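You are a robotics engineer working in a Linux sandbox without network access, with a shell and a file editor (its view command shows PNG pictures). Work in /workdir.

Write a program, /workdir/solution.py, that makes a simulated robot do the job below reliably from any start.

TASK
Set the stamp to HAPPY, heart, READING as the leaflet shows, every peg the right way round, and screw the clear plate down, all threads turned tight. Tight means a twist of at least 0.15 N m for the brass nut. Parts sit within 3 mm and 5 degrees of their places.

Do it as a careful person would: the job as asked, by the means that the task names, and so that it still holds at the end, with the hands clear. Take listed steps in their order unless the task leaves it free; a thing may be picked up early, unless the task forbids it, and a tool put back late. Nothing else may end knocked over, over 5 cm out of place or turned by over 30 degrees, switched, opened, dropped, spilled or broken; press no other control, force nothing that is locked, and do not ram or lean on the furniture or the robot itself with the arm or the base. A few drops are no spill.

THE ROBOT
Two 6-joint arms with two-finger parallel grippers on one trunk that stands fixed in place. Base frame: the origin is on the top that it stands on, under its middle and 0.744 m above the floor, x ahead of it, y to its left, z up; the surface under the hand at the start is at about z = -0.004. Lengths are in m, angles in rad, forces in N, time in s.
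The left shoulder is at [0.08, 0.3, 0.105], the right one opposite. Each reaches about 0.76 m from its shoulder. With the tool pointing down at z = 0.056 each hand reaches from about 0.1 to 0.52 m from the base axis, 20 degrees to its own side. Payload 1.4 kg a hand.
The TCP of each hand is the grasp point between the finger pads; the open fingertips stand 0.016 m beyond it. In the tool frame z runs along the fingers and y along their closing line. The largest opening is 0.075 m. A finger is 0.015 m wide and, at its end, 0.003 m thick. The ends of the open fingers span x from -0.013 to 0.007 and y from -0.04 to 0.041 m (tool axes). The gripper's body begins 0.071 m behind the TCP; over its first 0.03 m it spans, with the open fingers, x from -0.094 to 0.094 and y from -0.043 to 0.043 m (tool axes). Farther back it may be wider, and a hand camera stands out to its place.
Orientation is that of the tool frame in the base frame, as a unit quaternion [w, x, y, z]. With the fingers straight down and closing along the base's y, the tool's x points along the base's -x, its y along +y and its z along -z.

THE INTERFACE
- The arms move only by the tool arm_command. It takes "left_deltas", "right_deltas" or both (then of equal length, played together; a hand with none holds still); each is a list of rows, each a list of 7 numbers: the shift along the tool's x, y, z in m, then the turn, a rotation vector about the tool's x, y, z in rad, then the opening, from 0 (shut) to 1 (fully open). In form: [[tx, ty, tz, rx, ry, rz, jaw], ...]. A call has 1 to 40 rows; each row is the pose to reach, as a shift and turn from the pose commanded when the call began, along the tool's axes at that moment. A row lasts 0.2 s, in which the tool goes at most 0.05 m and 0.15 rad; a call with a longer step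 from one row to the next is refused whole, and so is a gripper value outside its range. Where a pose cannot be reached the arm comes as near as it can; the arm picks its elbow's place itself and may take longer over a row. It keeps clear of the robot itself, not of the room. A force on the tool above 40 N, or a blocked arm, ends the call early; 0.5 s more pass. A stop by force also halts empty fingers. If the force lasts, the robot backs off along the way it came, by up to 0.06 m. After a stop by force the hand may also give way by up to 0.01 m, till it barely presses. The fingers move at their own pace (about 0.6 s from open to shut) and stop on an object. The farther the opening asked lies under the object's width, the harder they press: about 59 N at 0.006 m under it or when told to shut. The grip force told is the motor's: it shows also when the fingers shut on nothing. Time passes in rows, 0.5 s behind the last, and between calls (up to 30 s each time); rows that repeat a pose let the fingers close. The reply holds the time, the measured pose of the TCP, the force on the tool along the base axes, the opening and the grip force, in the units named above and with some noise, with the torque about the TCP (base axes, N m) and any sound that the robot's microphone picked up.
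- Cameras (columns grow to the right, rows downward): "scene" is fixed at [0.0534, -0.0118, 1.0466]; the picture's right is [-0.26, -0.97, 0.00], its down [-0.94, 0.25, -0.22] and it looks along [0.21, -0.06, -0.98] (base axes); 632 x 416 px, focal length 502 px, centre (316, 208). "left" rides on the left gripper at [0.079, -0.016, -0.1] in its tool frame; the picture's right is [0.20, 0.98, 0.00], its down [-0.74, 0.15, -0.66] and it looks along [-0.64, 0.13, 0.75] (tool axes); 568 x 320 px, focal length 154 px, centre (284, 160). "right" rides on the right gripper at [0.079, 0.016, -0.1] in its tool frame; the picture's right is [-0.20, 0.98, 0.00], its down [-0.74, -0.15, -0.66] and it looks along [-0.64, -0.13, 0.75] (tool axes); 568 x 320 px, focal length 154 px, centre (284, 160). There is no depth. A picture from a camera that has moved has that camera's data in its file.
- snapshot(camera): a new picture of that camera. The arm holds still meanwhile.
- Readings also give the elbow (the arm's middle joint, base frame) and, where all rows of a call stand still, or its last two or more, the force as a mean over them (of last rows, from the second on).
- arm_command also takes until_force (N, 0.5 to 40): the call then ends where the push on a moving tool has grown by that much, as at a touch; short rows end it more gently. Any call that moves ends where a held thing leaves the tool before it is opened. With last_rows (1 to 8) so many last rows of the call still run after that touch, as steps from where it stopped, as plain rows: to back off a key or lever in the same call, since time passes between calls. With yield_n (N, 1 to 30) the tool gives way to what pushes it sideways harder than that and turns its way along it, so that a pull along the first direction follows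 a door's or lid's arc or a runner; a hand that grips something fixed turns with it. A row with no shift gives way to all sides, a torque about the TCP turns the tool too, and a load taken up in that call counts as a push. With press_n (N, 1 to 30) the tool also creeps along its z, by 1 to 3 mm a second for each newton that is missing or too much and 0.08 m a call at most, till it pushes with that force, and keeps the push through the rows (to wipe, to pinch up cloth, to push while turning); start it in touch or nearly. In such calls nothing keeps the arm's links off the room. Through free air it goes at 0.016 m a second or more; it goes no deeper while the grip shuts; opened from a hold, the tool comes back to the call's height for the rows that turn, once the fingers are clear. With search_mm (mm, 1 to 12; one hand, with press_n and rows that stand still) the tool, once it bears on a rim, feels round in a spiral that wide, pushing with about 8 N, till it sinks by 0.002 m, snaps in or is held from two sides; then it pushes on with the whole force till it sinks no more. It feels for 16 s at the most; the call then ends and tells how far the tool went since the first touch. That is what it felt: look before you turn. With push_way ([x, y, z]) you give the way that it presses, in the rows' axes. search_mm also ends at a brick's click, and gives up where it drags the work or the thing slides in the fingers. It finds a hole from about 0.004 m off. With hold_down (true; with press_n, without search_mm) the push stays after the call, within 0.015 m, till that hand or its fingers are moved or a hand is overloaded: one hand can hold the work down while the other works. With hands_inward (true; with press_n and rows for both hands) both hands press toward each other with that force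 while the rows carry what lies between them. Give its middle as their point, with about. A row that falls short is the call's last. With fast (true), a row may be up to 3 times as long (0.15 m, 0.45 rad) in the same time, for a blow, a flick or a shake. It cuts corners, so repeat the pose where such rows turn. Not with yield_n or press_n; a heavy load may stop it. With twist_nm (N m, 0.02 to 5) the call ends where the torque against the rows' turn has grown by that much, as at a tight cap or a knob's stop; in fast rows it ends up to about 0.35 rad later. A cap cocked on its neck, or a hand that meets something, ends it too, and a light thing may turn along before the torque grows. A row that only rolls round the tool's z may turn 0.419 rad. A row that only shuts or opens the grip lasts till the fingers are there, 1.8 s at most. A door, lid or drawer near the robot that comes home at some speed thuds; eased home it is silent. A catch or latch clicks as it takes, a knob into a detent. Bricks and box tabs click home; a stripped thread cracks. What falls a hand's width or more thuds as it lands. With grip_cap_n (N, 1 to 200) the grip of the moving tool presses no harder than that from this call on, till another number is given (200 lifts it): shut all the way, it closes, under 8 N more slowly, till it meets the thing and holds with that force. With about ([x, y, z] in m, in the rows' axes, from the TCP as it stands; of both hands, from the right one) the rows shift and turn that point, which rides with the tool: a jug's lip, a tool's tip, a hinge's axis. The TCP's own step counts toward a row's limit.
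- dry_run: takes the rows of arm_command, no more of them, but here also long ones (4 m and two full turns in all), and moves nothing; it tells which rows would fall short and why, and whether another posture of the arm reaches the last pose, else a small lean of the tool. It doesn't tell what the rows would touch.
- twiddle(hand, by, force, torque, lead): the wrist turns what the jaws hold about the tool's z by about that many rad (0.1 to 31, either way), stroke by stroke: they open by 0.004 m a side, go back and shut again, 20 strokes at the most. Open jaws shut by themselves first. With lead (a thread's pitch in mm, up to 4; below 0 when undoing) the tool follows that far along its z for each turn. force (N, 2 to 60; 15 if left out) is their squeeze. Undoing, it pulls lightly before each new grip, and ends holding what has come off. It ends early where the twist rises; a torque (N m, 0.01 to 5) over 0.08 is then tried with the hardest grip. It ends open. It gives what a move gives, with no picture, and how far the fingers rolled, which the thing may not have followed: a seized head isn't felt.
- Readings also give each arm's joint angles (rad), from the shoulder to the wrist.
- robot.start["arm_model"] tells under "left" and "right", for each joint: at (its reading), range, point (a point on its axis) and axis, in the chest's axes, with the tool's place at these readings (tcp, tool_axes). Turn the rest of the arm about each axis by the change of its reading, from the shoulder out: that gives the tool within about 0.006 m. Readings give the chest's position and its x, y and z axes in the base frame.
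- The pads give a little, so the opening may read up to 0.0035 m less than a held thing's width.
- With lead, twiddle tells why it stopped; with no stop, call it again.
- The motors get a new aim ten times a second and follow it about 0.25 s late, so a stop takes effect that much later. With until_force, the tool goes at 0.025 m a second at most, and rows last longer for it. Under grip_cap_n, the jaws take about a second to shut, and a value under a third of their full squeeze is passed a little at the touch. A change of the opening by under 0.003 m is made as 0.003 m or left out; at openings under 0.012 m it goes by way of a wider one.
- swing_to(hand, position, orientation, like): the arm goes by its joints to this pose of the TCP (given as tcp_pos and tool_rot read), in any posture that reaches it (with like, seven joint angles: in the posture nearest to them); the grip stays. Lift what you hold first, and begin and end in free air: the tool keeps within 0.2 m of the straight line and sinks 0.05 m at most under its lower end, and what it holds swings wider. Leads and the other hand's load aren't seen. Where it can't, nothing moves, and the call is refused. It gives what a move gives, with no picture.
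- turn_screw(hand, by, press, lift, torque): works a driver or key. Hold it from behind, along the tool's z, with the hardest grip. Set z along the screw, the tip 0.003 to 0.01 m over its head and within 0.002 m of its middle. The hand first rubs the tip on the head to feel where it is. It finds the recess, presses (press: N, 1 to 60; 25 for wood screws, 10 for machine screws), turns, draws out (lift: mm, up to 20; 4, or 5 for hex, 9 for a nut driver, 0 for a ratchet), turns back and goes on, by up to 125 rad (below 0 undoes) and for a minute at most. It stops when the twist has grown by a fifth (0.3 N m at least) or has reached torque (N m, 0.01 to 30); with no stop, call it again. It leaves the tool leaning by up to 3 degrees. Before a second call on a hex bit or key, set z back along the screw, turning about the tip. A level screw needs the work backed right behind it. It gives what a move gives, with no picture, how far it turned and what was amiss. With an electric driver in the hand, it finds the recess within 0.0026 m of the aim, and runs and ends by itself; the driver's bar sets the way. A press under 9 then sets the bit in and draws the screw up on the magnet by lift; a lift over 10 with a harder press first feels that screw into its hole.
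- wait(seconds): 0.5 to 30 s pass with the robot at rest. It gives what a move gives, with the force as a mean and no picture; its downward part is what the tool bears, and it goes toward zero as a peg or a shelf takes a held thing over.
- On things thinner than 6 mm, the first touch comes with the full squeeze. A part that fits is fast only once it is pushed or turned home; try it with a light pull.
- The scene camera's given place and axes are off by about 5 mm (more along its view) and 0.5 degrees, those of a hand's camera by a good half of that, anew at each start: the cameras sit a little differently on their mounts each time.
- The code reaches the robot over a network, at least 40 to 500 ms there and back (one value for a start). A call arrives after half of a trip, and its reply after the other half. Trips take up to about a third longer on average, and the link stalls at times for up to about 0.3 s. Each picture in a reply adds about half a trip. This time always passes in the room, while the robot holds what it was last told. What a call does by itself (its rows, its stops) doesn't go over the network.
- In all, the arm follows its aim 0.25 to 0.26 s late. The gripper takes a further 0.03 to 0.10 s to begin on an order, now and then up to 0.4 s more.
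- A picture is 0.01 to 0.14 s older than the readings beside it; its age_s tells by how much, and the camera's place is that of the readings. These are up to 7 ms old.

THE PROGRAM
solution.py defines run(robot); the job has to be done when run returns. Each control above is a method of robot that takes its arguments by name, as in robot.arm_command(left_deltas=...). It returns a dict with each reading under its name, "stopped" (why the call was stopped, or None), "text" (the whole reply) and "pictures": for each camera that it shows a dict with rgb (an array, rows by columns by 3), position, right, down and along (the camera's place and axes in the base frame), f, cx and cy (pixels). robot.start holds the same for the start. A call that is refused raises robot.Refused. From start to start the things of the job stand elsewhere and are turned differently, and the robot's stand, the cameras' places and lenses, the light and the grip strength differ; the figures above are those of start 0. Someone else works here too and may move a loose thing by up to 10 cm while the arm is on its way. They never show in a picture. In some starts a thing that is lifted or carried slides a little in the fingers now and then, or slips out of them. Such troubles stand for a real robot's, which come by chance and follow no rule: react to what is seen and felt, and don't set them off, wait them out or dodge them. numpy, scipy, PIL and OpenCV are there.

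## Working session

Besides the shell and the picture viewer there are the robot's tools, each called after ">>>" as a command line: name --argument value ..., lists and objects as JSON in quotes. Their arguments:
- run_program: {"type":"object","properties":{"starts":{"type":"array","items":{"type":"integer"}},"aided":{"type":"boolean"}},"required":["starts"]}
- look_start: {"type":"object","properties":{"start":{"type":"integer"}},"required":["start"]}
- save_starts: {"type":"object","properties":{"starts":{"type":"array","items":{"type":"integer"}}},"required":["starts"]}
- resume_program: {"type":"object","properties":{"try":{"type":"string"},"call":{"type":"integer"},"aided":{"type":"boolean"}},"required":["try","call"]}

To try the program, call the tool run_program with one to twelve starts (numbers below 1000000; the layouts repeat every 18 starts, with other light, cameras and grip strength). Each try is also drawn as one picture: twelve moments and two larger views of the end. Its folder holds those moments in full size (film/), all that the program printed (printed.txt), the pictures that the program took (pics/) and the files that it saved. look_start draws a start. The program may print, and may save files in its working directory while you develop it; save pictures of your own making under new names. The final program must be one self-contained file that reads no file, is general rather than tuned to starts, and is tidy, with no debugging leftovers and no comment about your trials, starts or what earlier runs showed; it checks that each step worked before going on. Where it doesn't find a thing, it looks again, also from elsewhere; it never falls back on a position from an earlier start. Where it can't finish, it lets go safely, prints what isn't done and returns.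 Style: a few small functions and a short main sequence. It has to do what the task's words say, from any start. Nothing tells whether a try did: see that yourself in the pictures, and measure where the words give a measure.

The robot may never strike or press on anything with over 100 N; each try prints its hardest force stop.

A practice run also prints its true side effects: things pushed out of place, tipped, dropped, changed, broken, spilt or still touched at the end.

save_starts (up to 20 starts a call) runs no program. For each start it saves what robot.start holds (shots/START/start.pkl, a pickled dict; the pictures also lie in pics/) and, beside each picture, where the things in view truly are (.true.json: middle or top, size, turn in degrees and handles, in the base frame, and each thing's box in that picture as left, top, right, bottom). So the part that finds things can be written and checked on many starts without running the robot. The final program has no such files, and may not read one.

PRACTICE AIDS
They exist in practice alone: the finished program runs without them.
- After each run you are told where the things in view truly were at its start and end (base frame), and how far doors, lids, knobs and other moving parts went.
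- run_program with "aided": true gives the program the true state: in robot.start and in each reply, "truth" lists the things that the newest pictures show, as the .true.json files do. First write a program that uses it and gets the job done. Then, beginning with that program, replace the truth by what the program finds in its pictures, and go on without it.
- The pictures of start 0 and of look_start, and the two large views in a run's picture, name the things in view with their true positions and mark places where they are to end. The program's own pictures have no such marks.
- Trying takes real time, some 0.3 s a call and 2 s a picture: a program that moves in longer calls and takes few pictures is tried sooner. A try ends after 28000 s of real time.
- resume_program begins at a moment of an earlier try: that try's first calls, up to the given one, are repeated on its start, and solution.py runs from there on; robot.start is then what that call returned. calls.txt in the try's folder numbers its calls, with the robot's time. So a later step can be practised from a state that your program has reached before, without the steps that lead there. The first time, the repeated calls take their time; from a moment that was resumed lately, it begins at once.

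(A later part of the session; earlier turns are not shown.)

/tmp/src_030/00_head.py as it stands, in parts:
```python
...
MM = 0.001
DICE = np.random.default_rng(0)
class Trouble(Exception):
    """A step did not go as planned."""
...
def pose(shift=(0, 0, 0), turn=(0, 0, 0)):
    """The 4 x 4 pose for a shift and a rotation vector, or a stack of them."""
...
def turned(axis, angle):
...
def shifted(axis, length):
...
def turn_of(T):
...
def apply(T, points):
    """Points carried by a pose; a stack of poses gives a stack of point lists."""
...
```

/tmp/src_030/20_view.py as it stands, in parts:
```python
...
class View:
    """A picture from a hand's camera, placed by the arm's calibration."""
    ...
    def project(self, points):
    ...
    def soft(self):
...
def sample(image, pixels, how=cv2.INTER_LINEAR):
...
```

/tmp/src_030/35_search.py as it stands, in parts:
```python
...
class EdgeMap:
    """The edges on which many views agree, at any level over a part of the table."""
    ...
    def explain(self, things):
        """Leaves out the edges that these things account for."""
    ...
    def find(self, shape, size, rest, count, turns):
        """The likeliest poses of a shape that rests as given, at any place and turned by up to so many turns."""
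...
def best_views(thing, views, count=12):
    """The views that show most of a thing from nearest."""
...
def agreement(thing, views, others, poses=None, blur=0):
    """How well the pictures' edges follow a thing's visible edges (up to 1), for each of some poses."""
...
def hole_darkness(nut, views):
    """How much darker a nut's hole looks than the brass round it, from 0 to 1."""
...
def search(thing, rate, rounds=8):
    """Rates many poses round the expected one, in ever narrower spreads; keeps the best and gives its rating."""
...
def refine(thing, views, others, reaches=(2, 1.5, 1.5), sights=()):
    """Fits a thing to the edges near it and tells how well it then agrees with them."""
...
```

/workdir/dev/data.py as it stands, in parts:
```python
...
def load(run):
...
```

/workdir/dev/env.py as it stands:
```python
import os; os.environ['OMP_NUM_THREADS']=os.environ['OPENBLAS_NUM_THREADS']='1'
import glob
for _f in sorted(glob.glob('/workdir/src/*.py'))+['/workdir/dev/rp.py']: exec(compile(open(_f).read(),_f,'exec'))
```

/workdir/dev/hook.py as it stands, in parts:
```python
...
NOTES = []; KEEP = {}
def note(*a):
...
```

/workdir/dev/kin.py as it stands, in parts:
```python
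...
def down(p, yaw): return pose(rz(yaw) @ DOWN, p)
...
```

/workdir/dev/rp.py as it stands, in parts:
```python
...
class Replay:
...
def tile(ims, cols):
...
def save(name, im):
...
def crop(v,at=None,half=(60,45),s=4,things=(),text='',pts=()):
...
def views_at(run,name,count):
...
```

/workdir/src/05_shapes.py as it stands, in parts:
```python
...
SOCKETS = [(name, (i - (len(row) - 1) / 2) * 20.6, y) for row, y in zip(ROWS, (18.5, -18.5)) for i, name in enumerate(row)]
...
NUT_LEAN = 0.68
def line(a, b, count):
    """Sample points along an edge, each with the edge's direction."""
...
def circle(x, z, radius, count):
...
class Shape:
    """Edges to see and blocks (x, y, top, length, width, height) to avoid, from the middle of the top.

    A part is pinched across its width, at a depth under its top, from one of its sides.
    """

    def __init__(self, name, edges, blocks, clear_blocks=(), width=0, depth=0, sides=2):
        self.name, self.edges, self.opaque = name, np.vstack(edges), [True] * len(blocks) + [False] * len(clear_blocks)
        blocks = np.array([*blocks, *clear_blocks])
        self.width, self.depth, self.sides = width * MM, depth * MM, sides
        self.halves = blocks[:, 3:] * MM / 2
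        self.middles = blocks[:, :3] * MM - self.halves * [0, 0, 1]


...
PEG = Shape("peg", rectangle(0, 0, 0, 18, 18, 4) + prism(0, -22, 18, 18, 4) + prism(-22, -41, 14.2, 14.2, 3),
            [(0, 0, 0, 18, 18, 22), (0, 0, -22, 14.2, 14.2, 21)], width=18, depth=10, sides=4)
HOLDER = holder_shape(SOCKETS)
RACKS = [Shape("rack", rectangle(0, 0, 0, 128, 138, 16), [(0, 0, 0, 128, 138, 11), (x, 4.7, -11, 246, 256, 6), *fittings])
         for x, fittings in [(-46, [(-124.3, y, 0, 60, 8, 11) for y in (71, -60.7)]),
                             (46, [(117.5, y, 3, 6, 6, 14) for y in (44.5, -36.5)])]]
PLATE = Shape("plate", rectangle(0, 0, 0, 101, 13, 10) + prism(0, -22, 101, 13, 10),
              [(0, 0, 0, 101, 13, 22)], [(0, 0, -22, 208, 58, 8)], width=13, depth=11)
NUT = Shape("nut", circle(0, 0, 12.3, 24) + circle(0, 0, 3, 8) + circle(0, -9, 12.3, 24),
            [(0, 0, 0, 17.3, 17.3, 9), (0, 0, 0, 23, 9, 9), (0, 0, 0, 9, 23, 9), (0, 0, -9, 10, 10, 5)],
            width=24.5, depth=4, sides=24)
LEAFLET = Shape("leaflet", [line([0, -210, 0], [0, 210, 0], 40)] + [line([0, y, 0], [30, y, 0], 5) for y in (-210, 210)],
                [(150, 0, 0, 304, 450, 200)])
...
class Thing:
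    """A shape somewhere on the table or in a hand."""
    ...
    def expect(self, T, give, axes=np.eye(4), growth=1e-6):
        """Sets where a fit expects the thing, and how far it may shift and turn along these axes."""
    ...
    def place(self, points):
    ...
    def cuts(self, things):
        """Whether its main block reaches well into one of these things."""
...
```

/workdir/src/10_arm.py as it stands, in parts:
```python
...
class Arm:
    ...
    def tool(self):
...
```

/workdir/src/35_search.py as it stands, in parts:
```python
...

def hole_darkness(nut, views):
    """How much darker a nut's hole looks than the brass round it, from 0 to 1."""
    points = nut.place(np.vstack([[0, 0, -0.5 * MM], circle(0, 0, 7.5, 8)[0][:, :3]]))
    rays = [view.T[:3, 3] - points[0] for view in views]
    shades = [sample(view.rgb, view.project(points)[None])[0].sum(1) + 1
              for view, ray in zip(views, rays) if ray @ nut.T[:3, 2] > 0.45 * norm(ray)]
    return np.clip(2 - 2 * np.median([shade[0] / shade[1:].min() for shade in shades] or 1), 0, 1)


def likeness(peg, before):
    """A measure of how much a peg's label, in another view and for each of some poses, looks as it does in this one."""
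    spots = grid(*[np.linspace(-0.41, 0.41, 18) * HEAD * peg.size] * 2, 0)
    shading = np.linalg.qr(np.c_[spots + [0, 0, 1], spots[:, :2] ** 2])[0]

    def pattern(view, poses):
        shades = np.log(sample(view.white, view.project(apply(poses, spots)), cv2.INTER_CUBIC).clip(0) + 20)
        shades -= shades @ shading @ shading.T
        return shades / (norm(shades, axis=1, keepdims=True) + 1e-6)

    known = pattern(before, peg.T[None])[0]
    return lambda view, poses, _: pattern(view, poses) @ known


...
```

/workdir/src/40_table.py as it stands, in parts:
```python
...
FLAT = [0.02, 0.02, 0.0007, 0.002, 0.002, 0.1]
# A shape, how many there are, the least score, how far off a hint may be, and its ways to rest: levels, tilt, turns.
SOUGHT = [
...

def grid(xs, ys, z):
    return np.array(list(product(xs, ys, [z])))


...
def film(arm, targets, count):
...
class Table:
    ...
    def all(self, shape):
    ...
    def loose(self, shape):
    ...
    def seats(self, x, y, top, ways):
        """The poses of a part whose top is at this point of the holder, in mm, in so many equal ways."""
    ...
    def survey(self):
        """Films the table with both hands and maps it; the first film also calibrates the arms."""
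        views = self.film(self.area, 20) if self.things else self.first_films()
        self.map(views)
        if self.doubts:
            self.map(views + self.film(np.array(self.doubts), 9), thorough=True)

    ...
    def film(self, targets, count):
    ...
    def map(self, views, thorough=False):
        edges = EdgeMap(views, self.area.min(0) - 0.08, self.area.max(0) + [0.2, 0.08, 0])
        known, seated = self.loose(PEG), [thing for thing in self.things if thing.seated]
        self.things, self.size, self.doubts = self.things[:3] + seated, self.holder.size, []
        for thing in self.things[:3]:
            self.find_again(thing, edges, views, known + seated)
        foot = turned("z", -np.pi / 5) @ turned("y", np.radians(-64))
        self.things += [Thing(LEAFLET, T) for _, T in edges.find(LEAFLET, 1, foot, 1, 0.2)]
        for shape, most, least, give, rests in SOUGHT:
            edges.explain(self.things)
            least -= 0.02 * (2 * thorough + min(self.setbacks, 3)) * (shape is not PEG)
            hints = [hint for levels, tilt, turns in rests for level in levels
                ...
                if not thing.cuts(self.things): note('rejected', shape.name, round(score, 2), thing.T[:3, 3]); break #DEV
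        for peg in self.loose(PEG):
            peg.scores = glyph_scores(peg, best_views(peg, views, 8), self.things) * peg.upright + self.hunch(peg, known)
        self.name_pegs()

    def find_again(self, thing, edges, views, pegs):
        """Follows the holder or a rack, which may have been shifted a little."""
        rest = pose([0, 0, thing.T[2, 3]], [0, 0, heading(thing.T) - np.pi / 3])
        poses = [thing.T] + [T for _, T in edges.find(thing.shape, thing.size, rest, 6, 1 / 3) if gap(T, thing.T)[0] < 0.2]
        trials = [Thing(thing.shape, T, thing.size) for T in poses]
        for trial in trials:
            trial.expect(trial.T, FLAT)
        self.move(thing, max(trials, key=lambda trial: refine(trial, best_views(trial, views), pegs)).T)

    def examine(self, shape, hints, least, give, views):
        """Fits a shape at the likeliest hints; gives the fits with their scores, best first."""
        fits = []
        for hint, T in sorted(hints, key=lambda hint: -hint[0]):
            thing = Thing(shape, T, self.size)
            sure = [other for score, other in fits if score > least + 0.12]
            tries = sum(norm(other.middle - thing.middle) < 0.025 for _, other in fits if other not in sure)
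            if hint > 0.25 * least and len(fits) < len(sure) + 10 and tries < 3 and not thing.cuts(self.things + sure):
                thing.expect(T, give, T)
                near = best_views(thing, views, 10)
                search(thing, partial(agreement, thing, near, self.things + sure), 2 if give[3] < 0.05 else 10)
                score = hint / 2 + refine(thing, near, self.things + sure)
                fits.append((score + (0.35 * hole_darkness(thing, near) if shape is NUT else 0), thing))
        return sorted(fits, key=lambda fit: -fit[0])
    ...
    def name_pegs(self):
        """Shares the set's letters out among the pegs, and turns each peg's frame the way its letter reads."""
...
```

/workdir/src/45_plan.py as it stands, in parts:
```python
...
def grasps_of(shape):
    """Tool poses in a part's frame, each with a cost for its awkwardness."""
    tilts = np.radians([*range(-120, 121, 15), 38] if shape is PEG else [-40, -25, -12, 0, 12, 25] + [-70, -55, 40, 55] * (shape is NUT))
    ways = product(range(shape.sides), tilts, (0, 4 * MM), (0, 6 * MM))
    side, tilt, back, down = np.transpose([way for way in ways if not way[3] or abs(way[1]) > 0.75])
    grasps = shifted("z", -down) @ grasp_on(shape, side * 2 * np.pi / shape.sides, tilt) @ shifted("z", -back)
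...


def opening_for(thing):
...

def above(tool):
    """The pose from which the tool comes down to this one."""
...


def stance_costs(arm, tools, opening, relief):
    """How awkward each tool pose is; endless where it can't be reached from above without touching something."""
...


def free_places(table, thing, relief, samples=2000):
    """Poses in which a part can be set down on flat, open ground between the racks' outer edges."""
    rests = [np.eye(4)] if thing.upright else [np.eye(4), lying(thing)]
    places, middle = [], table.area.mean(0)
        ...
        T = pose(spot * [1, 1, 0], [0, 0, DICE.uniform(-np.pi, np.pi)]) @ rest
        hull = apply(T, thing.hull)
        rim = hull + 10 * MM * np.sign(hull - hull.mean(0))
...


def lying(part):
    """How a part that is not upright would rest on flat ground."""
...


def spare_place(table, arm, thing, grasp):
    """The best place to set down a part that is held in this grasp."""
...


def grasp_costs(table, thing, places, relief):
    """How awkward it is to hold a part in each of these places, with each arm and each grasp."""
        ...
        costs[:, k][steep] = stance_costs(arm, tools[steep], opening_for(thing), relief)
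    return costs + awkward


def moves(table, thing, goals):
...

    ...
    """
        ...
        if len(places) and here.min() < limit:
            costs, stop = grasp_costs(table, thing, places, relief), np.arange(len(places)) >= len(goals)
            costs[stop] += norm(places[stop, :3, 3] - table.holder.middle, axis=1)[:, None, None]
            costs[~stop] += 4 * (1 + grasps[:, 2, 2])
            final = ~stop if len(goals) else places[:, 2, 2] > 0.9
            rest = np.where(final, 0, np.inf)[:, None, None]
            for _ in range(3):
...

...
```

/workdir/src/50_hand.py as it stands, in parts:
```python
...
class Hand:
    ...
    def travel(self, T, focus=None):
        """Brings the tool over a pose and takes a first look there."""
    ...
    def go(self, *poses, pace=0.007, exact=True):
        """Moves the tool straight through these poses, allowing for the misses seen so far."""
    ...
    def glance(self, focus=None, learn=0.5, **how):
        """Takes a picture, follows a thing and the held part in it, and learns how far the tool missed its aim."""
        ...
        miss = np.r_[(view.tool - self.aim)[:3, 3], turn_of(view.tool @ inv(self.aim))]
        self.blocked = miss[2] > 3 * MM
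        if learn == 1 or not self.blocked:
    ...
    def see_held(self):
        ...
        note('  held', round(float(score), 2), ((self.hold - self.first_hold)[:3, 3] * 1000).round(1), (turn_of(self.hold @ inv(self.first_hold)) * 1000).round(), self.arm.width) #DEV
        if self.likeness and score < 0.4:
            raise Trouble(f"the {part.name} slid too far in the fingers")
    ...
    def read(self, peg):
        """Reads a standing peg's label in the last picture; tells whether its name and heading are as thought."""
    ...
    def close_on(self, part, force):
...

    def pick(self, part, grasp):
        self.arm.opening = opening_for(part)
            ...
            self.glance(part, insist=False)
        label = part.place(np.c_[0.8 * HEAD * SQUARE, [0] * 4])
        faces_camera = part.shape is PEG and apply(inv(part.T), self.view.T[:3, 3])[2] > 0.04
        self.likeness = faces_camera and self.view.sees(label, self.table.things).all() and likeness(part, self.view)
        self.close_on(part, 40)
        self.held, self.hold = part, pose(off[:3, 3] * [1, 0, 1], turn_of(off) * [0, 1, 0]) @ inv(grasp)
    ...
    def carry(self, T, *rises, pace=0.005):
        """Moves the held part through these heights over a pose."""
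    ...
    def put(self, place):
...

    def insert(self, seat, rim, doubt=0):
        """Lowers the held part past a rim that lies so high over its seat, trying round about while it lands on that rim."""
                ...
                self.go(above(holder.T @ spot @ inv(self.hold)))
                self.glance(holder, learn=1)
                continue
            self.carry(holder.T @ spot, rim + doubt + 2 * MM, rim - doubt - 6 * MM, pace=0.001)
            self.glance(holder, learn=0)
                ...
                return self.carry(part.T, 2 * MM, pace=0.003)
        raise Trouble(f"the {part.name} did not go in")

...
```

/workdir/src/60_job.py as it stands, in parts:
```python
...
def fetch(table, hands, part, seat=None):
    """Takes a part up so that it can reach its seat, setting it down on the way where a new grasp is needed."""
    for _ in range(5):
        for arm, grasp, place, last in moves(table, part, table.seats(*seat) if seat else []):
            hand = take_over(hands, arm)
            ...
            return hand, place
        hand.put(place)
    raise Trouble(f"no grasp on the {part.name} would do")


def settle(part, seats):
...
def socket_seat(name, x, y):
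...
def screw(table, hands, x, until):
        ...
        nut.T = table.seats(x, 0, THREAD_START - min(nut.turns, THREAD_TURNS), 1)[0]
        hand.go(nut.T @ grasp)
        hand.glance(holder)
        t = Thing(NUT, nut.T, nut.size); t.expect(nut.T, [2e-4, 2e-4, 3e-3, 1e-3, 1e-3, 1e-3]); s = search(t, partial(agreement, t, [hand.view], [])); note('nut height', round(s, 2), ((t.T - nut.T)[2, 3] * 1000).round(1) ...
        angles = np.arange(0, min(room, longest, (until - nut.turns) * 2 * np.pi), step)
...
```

View /workdir/v/a.png

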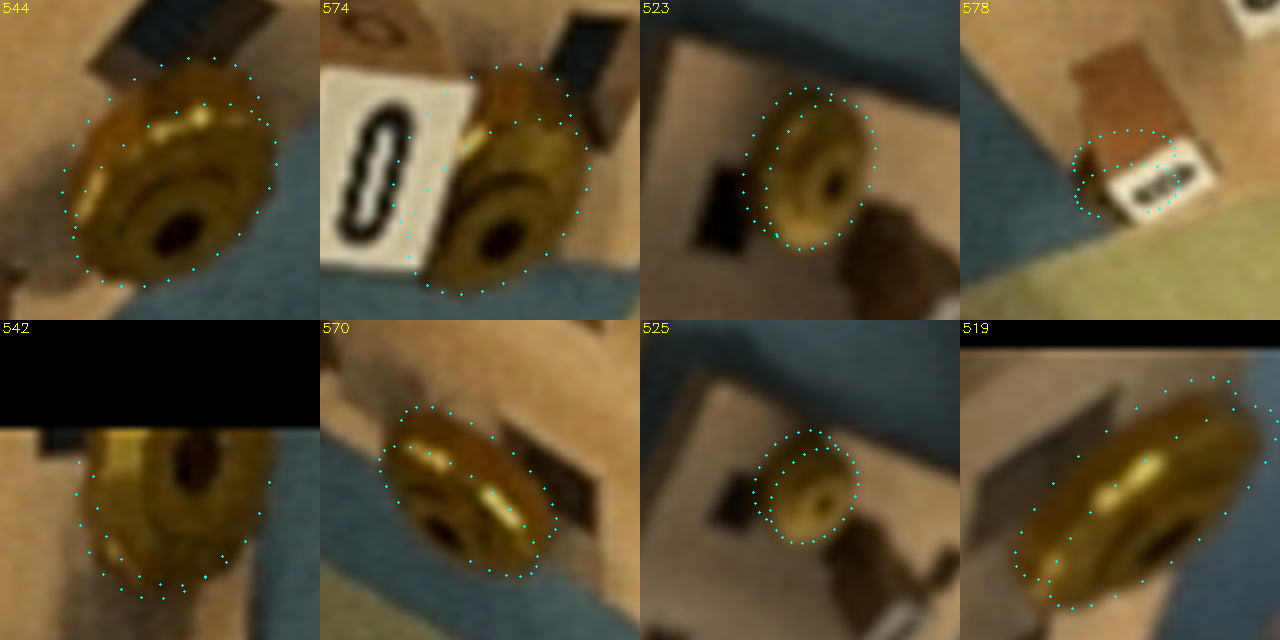

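```bash
cd /workdir && cp -r src /tmp/src_031 && cat dev/ed.py && cd dev && cat > e1.py <<'E'
import re
def sub(f,a,b):
    p=f'/workdir/src/{f}.py'; s=open(p).read(); assert s.count(a)==1,(f,a,s.count(a)); open(p,'w').write(s.replace(a,b))
def span(f,a,z,b):
    p=f'/workdir/src/{f}.py'; s=open(p).read(); assert s.count(a)==1,(f,a); i=s.index(a); j=s.index(z,i); open(p,'w').write(s[:i]+b+s[j:])
# shapes
sub('05_shapes','''    A part is pinched across its width, at a depth under its top, from one of its sides.
''','''    A part is pinched across its width, at a depth under its top, from one of its sides.
    It can be set down upright or at one of its leans.
''')
sub('05_shapes','width=0, depth=0, sides=2):','width=0, depth=0, sides=2, leans=()):')
sub('05_shapes','self.width, self.depth, self.sides = width * MM, depth * MM, sides','self.width, self.depth, self.sides, self.leans = width * MM, depth * MM, sides, leans')
sub('05_shapes','width=18, depth=10, sides=4)','width=18, depth=10, sides=4, leans=[np.pi / 2])')
sub('05_shapes','circle(0, -9, 12.3, 24),','circle(0, -9, 12.3, 24) + circle(0, -14, 3, 8),')
sub('05_shapes','width=24.5, depth=4, sides=24)','width=24.5, depth=4, sides=24, leans=[NUT_LEAN, 1.8, np.pi])')
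# search
span('35_search','def hole_darkness','def likeness','''def hole_darkness(nut, views):
    """How much darker a nut's hole looks than the brass round it, from 0 to 1."""
    shades = []
    for (z, ring, facing), view in product([(0, 7.5, 1), (-14, 5.5, -1)], views):
        points = nut.place(np.vstack([[0, 0, (z - facing / 2) * MM], circle(0, z, ring, 8)[0][:, :3]]))
        ray = view.T[:3, 3] - points[0]
        if facing * ray @ nut.T[:3, 2] > 0.45 * norm(ray):
            shades.append(sample(view.rgb, view.project(points)[None])[0].sum(1) + 1)
    return np.clip(2 - 2 * np.median([shade[0] / shade[1:].min() for shade in shades] or 1), 0, 1)


''')
# table
span('40_table','# A shape, how many','def grid','''COUNTS = {PEG: 18, PLATE: 1, NUT: 2}
# A shape, its least score, how far off a hint may be, and its ways to rest: levels, tilt, turns. The usual ways come first.
SOUGHT = [
    (PEG, 0.6, [0.001, 0.001, 0.002, 0.02, 0.02, 0.1], [((43, 49, 60, 64), (0, 0), 0.25)]),
    (PLATE, 0.56, [0.003, 0.003, 0.004, 0.15, 0.1, 0.04], [((31, 37, 43, 48, 74), (0, 0), 0.5), ((39,), (0.33, 0), 1)]),
    (NUT, 0.8, [0.002, 0.002, 0.003, 0.2, 0.2, 1e-4],
     [((13, 19, 28, 35, 66), (0, 0), 0.01), ((15, 21, 33), (0, NUT_LEAN), 1), ((0, 6, 17, 22, 52), (0, np.pi), 0.01)]),
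    (PEG, 0.58, [0.002, 0.002, 0.002, 0.1, 0.1, 0.08], [((9, 15, 26, 31), (0, np.pi / 2), 1)]),
    (NUT, 0.8, [0.002, 0.002, 0.002, 0.15, 0.1, 1e-4], [((12, 18), (0, np.pi / 2), 0.5), ((12, 18), (0, -np.pi / 2), 0.5)]),
    (PLATE, 0.7, [0.003, 0.003, 0.004, 0.2, 0.1, 0.04], [(range(36, 99, 7), tilt, 1) for tilt in ((0, 0), (0.4, 0), (0, 0.2))]),
    (PEG, 0.64, [0.003, 0.003, 0.003, 0.12, 0.15, 0.3], [(range(9, 60, 7), (0, k * np.pi / 8), 1) for k in range(1, 7)]),
]


''')
span('40_table','        known, seated = self.loose','        for thing in self.things[:3]:','''        known, seated = self.loose(PEG), [thing for thing in self.things if thing.seated]
        self.things, self.size = self.things[:3] + seated, self.holder.size
''')
span('40_table','        for shape, most, least, give','        for peg in self.loose(PEG):\n            peg.scores','''        doubts = self.find_parts(edges, views, 0.02 * (2 * thorough + min(self.setbacks, 3)))
''')
sub('40_table','''        self.name_pegs()

    def find_again''','''        self.name_pegs()
        return doubts

    def lacks(self, shape):
        return len(self.all(shape)) < COUNTS[shape]

    def find_parts(self, edges, views, leeway):
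        """Maps the loose parts; gives the spots where those that are still missing might be."""
        seen = []
        for shape, least, give, rests in filter(lambda sought: self.lacks(sought[0]), SOUGHT):
            edges.explain(self.things)
            least -= leeway * (shape is not PEG)
            hints = [hint for levels, tilt, turns in rests for level in levels
                     for hint in edges.find(shape, self.size, pose([0, 0, level * MM * self.size], [*tilt, 0]), 25, turns)]
            for score, thing in self.examine(shape, hints, least, give, views):
                seen.append(thing)
                thing.score = score #DEV
                if score > least and self.lacks(shape) and not thing.cuts(self.things):
                    self.things.append(thing)
            for thing in sorted(seen, key=lambda t: -t.score): #DEV
                if thing.shape is shape and not thing.cuts(self.things): note('rejected', shape.name, round(thing.score, 2), thing.T[:3, 3], 'least taken', round(min([t.score for t in self.loose(shape)] or [9]), 2)); break #DEV
        return [thing.middle for thing in seen if self.lacks(thing.shape) and not thing.cuts(self.things)]

    def find_again''')
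sub('40_table','''        self.map(views)
        if self.doubts:
            self.map(views + self.film(np.array(self.doubts), 9), thorough=True)''','''        if doubts := self.map(views):
            self.map(views + self.film(np.array(doubts), 9), thorough=True)''')
# plan
span('45_plan','    tilts = np.radians([*range','    side, tilt, back, down','''    tilts = {PEG: [*range(-120, 121, 15), 38], PLATE: [-40, -25, -12, 0, 12, 25],
             NUT: [-148, -70, -55, -40, -25, -12, 0, 12, 25, 40, 55, 136, 160, 180]}
    ways = product(range(shape.sides), np.radians(tilts[shape]), (0, 4 * MM), (0, 7 * MM))
''')
span('45_plan','def above(tool)','def stance_costs','''def above(tool, rises=None):
    """Poses from which the tool comes down to this one without drifting along its closing line."""
    rises = np.array(rises or np.clip(0.11 - tool[..., 2, 3], 0.02, 0.047))
    return pose(rises[..., None] * ([0, 0, 1] - tool[..., 2:3, 1] * tool[..., :3, 1])) @ tool


''')
span('45_plan','    rests = [np.eye(4)] if thing','        hull = apply','''    leans = [0] + [lean for lean in thing.shape.leans if np.cos(lean - 0.2 * lean) > thing.T[2, 2]]
    places, middle = [], table.area.mean(0)
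    for lean, _ in product(leans, range(samples)):
        spot = middle + (DICE.choice(table.area) - middle) * [0.9, 0.7, 0] + DICE.uniform(-0.03, 0.03, 3)
        T = pose(spot * [1, 1, 0], [0, 0, DICE.uniform(-np.pi, np.pi)]) @ leaning(thing, lean)
''')
span('45_plan','def lying(part)','def spare_place','''def leaning(part, lean):
    """How a part rests at this lean, on the side that is lowest now; on any, if none is."""
    rests = turned("y", lean) @ turned("z", np.arange(part.shape.sides) * 2 * np.pi / part.shape.sides)
    return rests[np.argmax(rests[:, 2, :3] @ DICE.normal(part.T[2, :3], 0.07))]


''')
sub('45_plan','''            costs, stop = grasp_costs(table, thing, places, relief), np.arange(len(places)) >= len(goals)
''','''            costs = np.vstack([grasp_costs(table, thing, places[i:i + 100], relief) for i in range(0, len(places), 100)])
            stop = np.arange(len(places)) >= len(goals)
''')
sub('45_plan','    return costs + awkward\n','    return np.float32(costs + awkward)\n')
sub('45_plan','rest = np.where(final, 0, np.inf)[:, None, None]','rest = np.float32(np.where(final, 0, np.inf))[:, None, None]')
# hand
sub('50_hand','self.blocked = miss[2] > 3 * MM','self.blocked = miss[2] > 9 * MM')
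span('50_hand','    def pick(self','        label = part.place','''    def surround(self, part, grasp, focus, tolerance):
        """Lowers the open fingers round a part, anew while they miss their place; tells how far off they end."""
        for rises in [0.02, 0], [0.008, 0], [0.02], [0]:
            self.go(*above(part.T @ grasp, rises))
            self.glance(focus, insist=focus is not part)
            off = inv(self.view.tool) @ part.T @ grasp
            if norm(off[:3, 3] * [1, 1, 0.7]) < tolerance:
                break
        return off

    def pick(self, part, grasp):
        self.arm.opening = opening_for(part)
        self.travel(part.T @ grasp, part)
        off = self.surround(part, grasp, part, 2 * MM)
''')
sub('50_hand','self.close_on(part, 40)','self.close_on(part, 60)')
sub('50_hand','if self.likeness and score < 0.4:','if self.likeness and score < 0.33:')
span('50_hand','            self.carry(holder.T @ spot, rim + doubt + 2','        raise Trouble(f"the {part.name} did not go in")','''            elif (self.sinks(spot, [rim + doubt + 2 * MM, rim - doubt - 6 * MM], 2.8 * MM, pace=0.001)
                  and self.sinks(seat, [2 * MM], 7 * MM, pace=0.003)):
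                part.T, self.table.setbacks = holder.T @ seat, 0
                return
''')
sub('50_hand','''                self.glance(holder, learn=1)
                continue
''','''                self.glance(holder, learn=1)
''')
sub('50_hand','''    def insert(self, seat''','''    def sinks(self, spot, rises, slack, pace):
        """Lowers the held part through these heights over a spot of the holder; tells whether it got down."""
        part, holder = self.held, self.table.holder
        self.carry(holder.T @ spot, *rises, pace=pace)
        self.glance(holder, learn=0)
        off = inv(holder.T @ spot) @ part.T; note('PECK' if rises[1:] else 'HOME', part.name, (apply(off, [0, 0, -0.043 * part.size]) * 1000).round(1)[:2], round((off[2, 3] - rises[-1]) * 1000, 1), np.degrees(turn_of(off)).round(1), self.arm.reply[self.arm.side + '_force']) #DEV
        return (part.T - holder.T @ spot)[2, 3] < rises[-1] + slack

    def insert(self, seat''')
sub('60_job','''        hand.go(nut.T @ grasp)
        hand.glance(holder)
''','''        hand.surround(nut, grasp, holder, 2.8 * MM)
''')
sub('60_job','    for _ in range(5):\n        for arm, grasp','    for _ in range(6):\n        for arm, grasp')
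sub('60_job','''        hand.put(place)
    raise Trouble(f"no grasp''','''        hand.put(place)
        if part.shape is NUT and abs(part.T[2, 2]) < 0.5:
            raise Trouble("a nut had to be stood on its rim and may have rolled")
    raise Trouble(f"no grasp''')
E
python3 e1.py; grep -h -B1 'nut height' ../runs/031*/notes.txt | grep miss | sed 's/[][]/ /g' | awk '{print $4,$5,$6}' | python3 -c "
import sys,numpy as np
X=np.loadtxt(sys.stdin); print(len(X),np.percentile(X,[0,2,50,98,100],axis=0).T); n=np.linalg.norm(X*[1,1,.7],axis=1); print([(t,(n>t).mean().round(3)) for t in (2,2.4,2.8,3.2)])"
```

```text
import glob
def sub(prefix,old,new,count=1):
    p=glob.glob(f'/workdir/src/{prefix}*')[0]; s=open(p).read(); assert old in s,(prefix,old); open(p,'w').write(s.replace(old,new) if count==0 else s.replace(old,new,count))
def span(prefix,start,end,new):
    p=glob.glob(f'/workdir/src/{prefix}*')[0]; s=open(p).read(); a=s.index(start); b=s.index(end,a+1) if end else len(s); open(p,'w').write(s[:a]+new+s[b:])
305 [[-3.5   -2.092 -0.1    1.6    2.9  ]
 [-4.    -2.576  0.     2.1    6.7  ]
 [-7.    -4.684  0.     2.884  8.6  ]]
[(2, np.float64(0.256)), (2.4, np.float64(0.17)), (2.8, np.float64(0.108)), (3.2, np.float64(0.079))]
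```

```bash
cd /workdir/dev && cat > h6.py <<'E'
from env import *
run,name,n=sys.argv[1:4]
tb,V=views_at(run,name,int(n)); V=V[-int(sys.argv[4]):] if sys.argv[4:] else V
t0=time.time(); d=tb.map(V); print(run,len(V),'doubts',len(d),round(time.time()-t0),'s',NOTES)
for t in tb.loose(NUT)+tb.loose(PLATE)+[p for p in tb.loose(PEG) if not p.upright or p.T[2,3]>0.055]: print('  ',t.name,round(t.score,2),t.T[:3,3].round(4),t.T[2,2].round(2))
pickle.dump([dict(vars(t),shape=([HOLDER,*RACKS,LEAFLET,PEG,PLATE,NUT]+[t.shape]).index(t.shape)) for t in tb.things],open(f'/tmp/{run}.pkl','wb'))
E
(python3 h6.py 031_start77 survey1 40 & python3 h6.py 031_start89 survey1 58 & python3 h6.py 031_start81 survey0 62; wait; python3 h6.py 031_start79 survey0 62 & python3 h6.py 031_start83 survey0 62 &  python3 h6.py 031_start78 survey0 62; wait) 2>&1 | cut -c1-330
```

```text
031_start77 40 doubts 0 22 s ['rejected peg 0.27 [ 0.3055 -0.2293  0.0412] least taken 0.74']
   nut 0.82 [ 0.3986 -0.2403  0.0165] -1.0
031_start81 62 doubts 0 43 s ['rejected peg 0.4 [0.3953 0.1855 0.0437] least taken 0.92', 'rejected plate 0.4 [0.3072 0.4821 0.0368] least taken 0.87', 'rejected nut 0.65 [0.3047 0.496  0.0205] least taken 1.32', 'rejected peg 0.5 [ 0.2481 -0.511   0.0028] least taken 0.92']
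   nut 1.34 [ 0.2069 -0.3446  0.0177] 1.0
   nut 1.32 [ 0.2872 -0.3217  0.0181] 1.0
   plate 0.87 [0.4429 0.3638 0.0365] 0.95
   G 1.01 [0.3456 0.0741 0.0078] 0.01
031_start89 58 doubts 23 83 s ['rejected peg 0.33 [ 0.3958 -0.1671  0.0434] least taken 0.83', 'rejected plate 0.51 [0.0348 0.2374 0.0689] least taken 0.95', 'rejected nut 0.47 [0.1305 0.5343 0.0101] least taken 0.81', 'rejected peg 0.41 [0.0273 0.2954 0.0273] least taken 0.83', 'rejected peg 0.45 [ 0.3274 -0.0101  0.0453] least
   nut 1.25 [ 0.2978 -0.3115  0.0177] 1.0
   nut 0.81 [ 0.5037 -0.1683  0.0135] 0.78
   plate 0.95 [0.3247 0.4369 0.0411] 0.98
031_start79 62 doubts 0 49 s ['rejected peg 0.34 [0.3122 0.207  0.0459] least taken 0.85', 'rejected plate 0.38 [0.2631 0.3061 0.0646] least taken 0.93', 'rejected nut 0.52 [0.1996 0.4593 0.0042] least taken 0.97', 'rejected peg 0.39 [ 0.3289 -0.5375 -0.0002] least taken 0.68']
   nut 1.24 [ 0.3014 -0.4137  0.0193] 1.0
   nut 0.97 [ 0.228  -0.4188  0.0143] 0.76
   plate 0.93 [0.2622 0.303  0.0451] 1.0
   E 0.76 [0.0938 0.1847 0.0077] -0.02
   H 0.7 [0.3235 0.0529 0.0074] -0.02
   N 0.68 [ 0.4041 -0.1357  0.0077] -0.0
031_start78 62 doubts 0 55 s ['rejected peg 0.43 [ 0.386  -0.5316  0.0475] least taken 0.8', 'rejected plate 0.45 [ 0.5449 -0.0868  0.0402] least taken 0.94', 'rejected nut 0.45 [ 0.2788 -0.5884  0.0208] least taken 1.06', 'rejected peg 0.43 [ 0.386  -0.5316  0.0475] least taken 0.8']
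   nut 1.42 [ 0.3571 -0.6503  0.0195] 1.0
   nut 1.06 [ 0.5388 -0.5153  0.0187] 1.0
   plate 0.94 [0.3143 0.0375 0.0468] 1.0
   E 0.94 [ 0.3551 -0.214   0.0079] -0.03
   heart 0.9 [ 0.4438 -0.406   0.0071] -0.03
   N 0.85 [ 0.2696 -0.5833  0.0078] -0.02
031_start83 62 doubts 0 55 s ['rejected peg 0.5 [0.4415 0.2435 0.0468] least taken 0.86', 'rejected plate 0.46 [0.4656 0.3557 0.0354] least taken 0.81', 'rejected nut 0.58 [0.3473 0.5531 0.0144] least taken 1.15', 'rejected peg 0.5 [0.4415 0.2435 0.0468] least taken 0.81']
   nut 1.35 [ 0.2121 -0.237   0.019 ] 1.0
   nut 1.15 [ 0.4483 -0.2233  0.0188] 1.0
   plate 0.81 [0.4984 0.4352 0.0347] 0.94
   N 0.81 [ 0.3389 -0.0466  0.0076] -0.04
```

```bash
cd /workdir/dev && cat > h7.py <<'E'
from env import *
tb,V=views_at('031_start89','survey1',58)
S=tb.seats(*socket_seat(*SOCKETS[-1]))[0]; print(S[:3,3],tb.size)
E=EdgeMap(V, tb.area.min(0) - 0.08, tb.area.max(0) + [0.2, 0.08, 0]); E.explain(tb.things)
for lv in 56,60,64,68: print(lv,[(round(float(s),2),T[:3,3].round(3)) for s,T in E.find(PEG,tb.size,pose([0,0,lv*MM*tb.size]),3,0.25)])
t=Thing(PEG,shifted('z',0.018)@S,tb.size); print([o.name for o in tb.things if t.cuts([o])]); B=best_views(t,V,8)
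t.expect(t.T,[0.001, 0.001, 0.002, 0.02, 0.02, 0.1]); print(refine(t,B,tb.things),t.T[:3,3])
save('a',tile([crop(v,t.T[:3,3],(30,30),5,tb.things+[t]) for v in B[:5]],5))
E
python3 h7.py
```

```text
[ 0.3238 -0.0261  0.0404] 0.9130932618271279
56 [(0.43, array([0.24 , 0.247, 0.051])), (0.39, array([ 0.376, -0.207,  0.051])), (0.32, array([ 0.411, -0.166,  0.051]))]
60 [(0.55, array([ 0.325, -0.019,  0.055])), (0.32, array([0.237, 0.246, 0.055])), (0.32, array([0.326, 0.256, 0.055]))]
64 [(0.6, array([ 0.326, -0.019,  0.058])), (0.31, array([0.329, 0.277, 0.058])), (0.31, array([ 0.301, -0.317,  0.058]))]
68 [(0.4, array([ 0.327, -0.019,  0.062])), (0.32, array([ 0.302, -0.316,  0.062])), (0.31, array([0.329, 0.279, 0.062]))]
[]
0.2272174078707267 [ 0.3244 -0.0262  0.0575]
```

View /workdir/v/a.png

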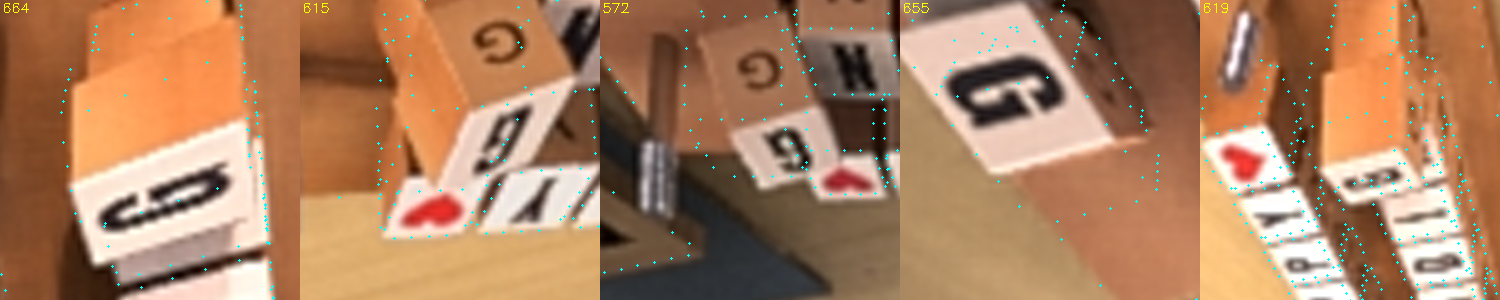

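```bash
cd /workdir/dev && python3 - <<'E'
from ed import *
sub('40','[0.003, 0.003, 0.003, 0.12, 0.15, 0.3], [(range(9, 60, 7), (0, k * np.pi / 8), 1) for k in range(1, 7)]','[0.003, 0.003, 0.003, 0.15, 0.15, 0.25], [(range(8, 65, 7), (0, k * np.pi / 8), 1) for k in range(7)]')
E
cat > h8.py <<'E'
from env import *
out=[]
for run in sys.argv[2:]:
    name,n=('survey1',40) if run[-1]=='+' else ('survey0',62); run=run.strip('+')
    if name not in Replay(run).keep['marks']: continue
    tb,V=views_at(run,name,n); true=tb.loose(NUT)
    if name=='survey1' and not true: true=[Thing(NUT,pose([0.3986,-0.2403,0.0165],[0,np.pi,0]),tb.size)]
    E=EdgeMap(V, tb.area.min(0) - 0.08, tb.area.max(0) + [0.2, 0.08, 0]); tb.things=[t for t in tb.things if t.shape is not PEG or t.upright]+true; E.explain(tb.things)
    false=[]
    for shape,least,give,rests in SOUGHT[2],SOUGHT[4]:
        hints=[h for levels,tilt,turns in rests for level in levels for h in E.find(shape,tb.size,pose([0,0,level*MM*tb.size],[*tilt,0]),25,turns)]
        false+=tb.examine(shape,hints,least,give,V)[:2]
    for s,t in [(9,t) for t in true]+false:
        B=best_views(t,V,10); P=t.place(circle(0,-4.5,8,12)[0][:,:3])
        C=np.vstack([sample(v.soft(),v.project(P)[None])[0] for v in B])+1
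        line_=f'{run[-2:]} {s:.2f} z{t.T[2,2]:.1f} b/g {np.median(C[:,2]/C[:,1]):.2f} g/r {np.median(C[:,1]/C[:,0]):.2f} dark {hole_darkness(t,B):.2f} ag {agreement(t,B,tb.things)[0]:.2f}'
        print(line_,flush=True)
        if s==9:
            for v in B: v.arm=None; v.clear; v.grain
            out.append((t.T,t.size,[{k:x for k,x in vars(v).items() if k in('T','K','rgb','size','clear','grain','tool')} for v in B]))
pickle.dump(out,open(f'/tmp/nuts{sys.argv[1]}.pkl','wb'))
E
(python3 h8.py 0 031_start{77+,89,79,80} & python3 h8.py 1 030_start{54,56,61,69} & python3 h8.py 2 030_start71 031_start{81,78,83}; wait) 2>&1 | sort -k2,2r | awk '$2>8 || NR<45' | cut -c1-100 | paste - - 
```

```text
54 9.00 z0.8 b/g 0.38 g/r 0.74 dark 1.00 ag 0.31	54 9.00 z1.0 b/g 0.36 g/r 0.76 dark 1.00 ag 0.55
56 9.00 z0.8 b/g 0.22 g/r 0.69 dark 1.00 ag 0.47	56 9.00 z1.0 b/g 0.24 g/r 0.70 dark 1.00 ag 0.58
61 9.00 z0.8 b/g 0.37 g/r 0.69 dark 0.98 ag 0.48	61 9.00 z1.0 b/g 0.39 g/r 0.73 dark 1.00 ag 0.64
69 9.00 z0.8 b/g 0.18 g/r 0.69 dark 1.00 ag 0.52	69 9.00 z1.0 b/g 0.26 g/r 0.73 dark 1.00 ag 0.57
71 9.00 z0.8 b/g 0.28 g/r 0.73 dark 1.00 ag 0.43	71 9.00 z1.0 b/g 0.35 g/r 0.76 dark 1.00 ag 0.69
77 9.00 z-1.0 b/g 0.27 g/r 0.73 dark 0.84 ag 0.36	78 9.00 z1.0 b/g 0.42 g/r 0.80 dark 1.00 ag 0.69
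78 9.00 z1.0 b/g 0.43 g/r 0.81 dark 0.80 ag 0.54	79 9.00 z0.8 b/g 0.20 g/r 0.77 dark 1.00 ag 0.45
79 9.00 z1.0 b/g 0.35 g/r 0.83 dark 1.00 ag 0.62	80 9.00 z1.0 b/g 0.20 g/r 0.76 dark 1.00 ag 0.66
80 9.00 z1.0 b/g 0.22 g/r 0.76 dark 1.00 ag 0.57	81 9.00 z1.0 b/g 0.37 g/r 0.78 dark 1.00 ag 0.66
81 9.00 z1.0 b/g 0.38 g/r 0.79 dark 1.00 ag 0.68	83 9.00 z1.0 b/g 0.35 g/r 0.74 dark 1.00 ag 0.54
83 9.00 z1.0 b/g 0.38 g/r 0.76 dark 1.00 ag 0.67	89 9.00 z0.8 b/g 0.18 g/r 0.65 dark 0.56 ag 0.48
89 9.00 z1.0 b/g 0.33 g/r 0.72 dark 1.00 ag 0.68	78 1.30 z1.0 b/g 0.42 g/r 0.80 dark 1.00 ag 0.70
78 1.27 z1.0 b/g 0.42 g/r 0.80 dark 1.00 ag 0.70	81 1.19 z1.0 b/g 0.38 g/r 0.79 dark 1.00 ag 0.68
89 1.19 z1.0 b/g 0.33 g/r 0.71 dark 1.00 ag 0.67	89 1.19 z1.0 b/g 0.33 g/r 0.72 dark 1.00 ag 0.67
71 1.18 z1.0 b/g 0.35 g/r 0.76 dark 1.00 ag 0.69	79 1.17 z1.0 b/g 0.34 g/r 0.83 dark 1.00 ag 0.63
79 1.16 z1.0 b/g 0.36 g/r 0.83 dark 1.00 ag 0.64	80 1.16 z1.0 b/g 0.20 g/r 0.76 dark 1.00 ag 0.66
81 1.16 z1.0 b/g 0.37 g/r 0.78 dark 1.00 ag 0.67	61 1.15 z1.0 b/g 0.40 g/r 0.73 dark 1.00 ag 0.64
80 1.13 z1.0 b/g 0.22 g/r 0.76 dark 1.00 ag 0.67	61 1.10 z1.0 b/g 0.40 g/r 0.72 dark 1.00 ag 0.63
56 1.08 z1.0 b/g 0.24 g/r 0.70 dark 1.00 ag 0.59	56 1.06 z1.0 b/g 0.27 g/r 0.71 dark 1.00 ag 0.60
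69 1.06 z1.0 b/g 0.26 g/r 0.73 dark 1.00 ag 0.57	69 1.05 z1.0 b/g 0.26 g/r 0.72 dark 1.00 ag 0.58
83 1.02 z1.0 b/g 0.34 g/r 0.74 dark 1.00 ag 0.54	83 0.84 z-0.1 b/g 0.58 g/r 0.78 dark 0.00 ag 0.54
83 0.83 z-0.1 b/g 0.57 g/r 0.78 dark 0.00 ag 0.54	61 0.73 z0.5 b/g 0.66 g/r 0.75 dark 0.00 ag 0.41
```

```bash
cd /workdir/dev && sed -i 's/false+=tb.examine(shape,hints,least,give,V)\[:2\]/false+=[f for f in tb.examine(shape,hints,least,give,V) if not f[1].cuts(tb.things)][:3]/; s/ if t.shape is not PEG or t.upright\]+true/ if t.shape is not PEG or t.upright]/' h8.py; (python3 h8.py 0 031_start{77+,89,79,80} & python3 h8.py 1 030_start{54,56,61,69} & python3 h8.py 2 030_start71 031_start{81,78,83}; wait) > /tmp/h8.txt 2>&1;  sort -k2,2r /tmp/h8.txt | awk '$2<8 && ($2>0.6 || $9>0.2 || $5<0.5 && $2>0.4)' | head -36 | paste - - 
cat > h9.py <<'E'
from env import *
N=[]
for i in range(3):
    for T,k,B in pickle.load(open(f'/tmp/nuts{i}.pkl','rb')):
        V=[]
        for d in B: v=View.__new__(View); vars(v).update(d,arm=None); V.append(v)
        N.append((T,k,V))
blocks=[(0, 0, 0, 17.3, 17.3, 9), (0, 0, 0, 23, 9, 9), (0, 0, 0, 9, 23, 9), (0, 0, -9, 10, 10, 5)]
def model(r0,z1,r1,rc=0,z0=0,n=8): return Shape('n',circle(0,z0,r0,24)+circle(0,0,3,n)+circle(0,z1,r1,24)+circle(0,-14,3,n)+(circle(0,-14,rc,8) if rc else []),blocks)
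M={a:model(*a) for a in [(12.3,-9,12.3),(12,-9,12),(11.7,-9,11.7),(12.3,-8,12.3),(12,-8,12),(12,-7,12),(12.3,-10,12.3),(12.3,-8,12.3,0,-1),(12,-9,12,0,-1),(12,-9,12,7),(12,-9,12,0,0,14)]}
R={a:[] for a in M}
for T,k,V in N:
    for a,s in M.items():
        t=Thing(s,T,k); t.expect(T,[.001,.001,.001,.08,.08,1e-4],T); search(t,partial(agreement,t,V,[]),3); R[a].append(refine(t,V,[]))
z=np.array([T[2,2] for T,_,_ in N])
for a,r in R.items(): r=np.array(r); print(a,[(r[s].mean().round(2).item(),r[s].min().round(2).item()) for s in (z>0.9,(z>0)&(z<0.9),z<0)])
E
python3 h9.py
```

```text
83 0.84 z-0.1 b/g 0.58 g/r 0.78 dark 0.00 ag 0.54	83 0.83 z-0.1 b/g 0.57 g/r 0.78 dark 0.00 ag 0.54
77 0.81 z-1.0 b/g 0.27 g/r 0.73 dark 0.78 ag 0.36	77 0.77 z-1.0 b/g 0.27 g/r 0.73 dark 0.79 ag 0.36
89 0.73 z-0.2 b/g 0.51 g/r 0.80 dark 0.00 ag 0.42	61 0.72 z-0.0 b/g 0.61 g/r 0.84 dark 0.00 ag 0.44
83 0.72 z-0.1 b/g 0.57 g/r 0.79 dark 0.00 ag 0.42	54 0.71 z1.0 b/g 0.72 g/r 0.89 dark 0.61 ag 0.32
54 0.71 z1.0 b/g 0.72 g/r 0.90 dark 0.47 ag 0.37	80 0.71 z0.5 b/g 0.50 g/r 0.79 dark 0.00 ag 0.59
89 0.70 z-0.3 b/g 0.72 g/r 0.81 dark 0.00 ag 0.39	54 0.69 z1.0 b/g 0.72 g/r 0.90 dark 0.46 ag 0.37
83 0.69 z0.8 b/g 0.39 g/r 0.84 dark 0.00 ag 0.58	78 0.68 z-0.1 b/g 1.08 g/r 1.27 dark 0.00 ag 0.38
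89 0.68 z-0.3 b/g 0.72 g/r 0.81 dark 0.00 ag 0.36	56 0.67 z-0.1 b/g 0.46 g/r 0.82 dark 0.00 ag 0.38
71 0.66 z-0.1 b/g 0.44 g/r 0.76 dark 0.00 ag 0.32	78 0.66 z0.2 b/g 1.07 g/r 1.28 dark 0.00 ag 0.36
56 0.65 z-0.1 b/g 0.46 g/r 0.83 dark 0.00 ag 0.37	61 0.65 z0.8 b/g 0.61 g/r 0.82 dark 0.00 ag 0.52
78 0.65 z-0.1 b/g 1.07 g/r 1.27 dark 0.00 ag 0.34	54 0.64 z-0.5 b/g 0.75 g/r 0.94 dark 0.00 ag 0.31
61 0.64 z-0.0 b/g 0.61 g/r 0.80 dark 0.00 ag 0.37	71 0.64 z-0.2 b/g 0.39 g/r 0.77 dark 0.00 ag 0.30
80 0.64 z-0.2 b/g 0.53 g/r 0.83 dark 0.00 ag 0.38	81 0.63 z1.0 b/g 0.69 g/r 0.84 dark 0.44 ag 0.30
54 0.62 z-0.4 b/g 0.71 g/r 0.92 dark 0.00 ag 0.33	56 0.62 z-0.1 b/g 0.46 g/r 0.81 dark 0.00 ag 0.33
71 0.62 z-0.0 b/g 0.39 g/r 0.77 dark 0.00 ag 0.28	81 0.62 z0.2 b/g 0.99 g/r 1.03 dark 0.00 ag 0.33
81 0.62 z0.2 b/g 1.00 g/r 1.03 dark 0.00 ag 0.34	54 0.61 z0.4 b/g 0.74 g/r 0.94 dark 0.00 ag 0.29
61 0.61 z-0.0 b/g 0.62 g/r 0.84 dark 0.00 ag 0.36	81 0.61 z-0.0 b/g 0.53 g/r 0.89 dark 0.00 ag 0.35
81 0.60 z0.7 b/g 0.47 g/r 0.89 dark 0.00 ag 0.47	81 0.59 z1.0 b/g 0.68 g/r 0.83 dark 0.42 ag 0.30Traceback (most recent call last):
  File "/workdir/dev/h9.py", line 14, in <module>
    t=Thing(s,T,k); t.expect(T,[.001,.001,.001,.08,.08,1e-4],T); search(t,partial(agreement,t,V,[]),3); R[a].append(refine(t,V,[]))
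                                                                                                                    ~~~~~~^^^^^^^^
  File "/workdir/src/35_search.py", line 137, in refine
    adjust([*sights, *(edge_sight(view, thing, others, reach) for view in views)])
    ~~~~~~^^^^^^^^^^^^^^^^^^^^^^^^^^^^^^^^^^^^^^^^^^^^^^^^^^^^^^^^^^^^^^^^^^^^^^^^
  File "/workdir/src/30_fit.py", line 67, in adjust
    miss, slopes = misses(*sight), sight_slopes(*sight)
                                   ~~~~~~~~~~~~^^^^^^^^
  File "/workdir/src/30_fit.py", line 42, in sight_slopes
    return {Thing: np.c_[pull @ axes, np.cross(arm, pull) @ axes, (arm * pull).sum(1)], View: camera, Arm: camera @ view.slopes}
                                                                                                                    ^^^^^^^^^^^
AttributeError: 'View' object has no attribute 'slopes'
```

```bash
cd /workdir/dev && sed -i 's/arm=None)/arm=None,slopes=np.zeros((6,30)))/' h9.py && python3 h9.py
```

```text
(12.3, -9, 12.3) [(0.62, 0.52), (0.45, 0.31), (0.33, 0.33)]
(12, -9, 12) [(0.63, 0.54), (0.46, 0.32), (0.34, 0.34)]
(11.7, -9, 11.7) [(0.63, 0.54), (0.47, 0.33), (0.34, 0.34)]
(12.3, -8, 12.3) [(0.62, 0.52), (0.44, 0.31), (0.35, 0.35)]
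(12, -8, 12) [(0.63, 0.53), (0.45, 0.32), (0.35, 0.35)]
(12, -7, 12) [(0.62, 0.52), (0.43, 0.3), (0.33, 0.33)]
(12.3, -10, 12.3) [(0.62, 0.52), (0.43, 0.29), (0.3, 0.3)]
(12.3, -8, 12.3, 0, -1) [(0.63, 0.54), (0.42, 0.27), (0.36, 0.36)]
(12, -9, 12, 0, -1) [(0.64, 0.55), (0.43, 0.29), (0.35, 0.35)]
(12, -9, 12, 7) [(0.62, 0.52), (0.45, 0.32), (0.32, 0.32)]
(12, -9, 12, 0, 0, 14) [(0.62, 0.52), (0.45, 0.32), (0.35, 0.35)]
```

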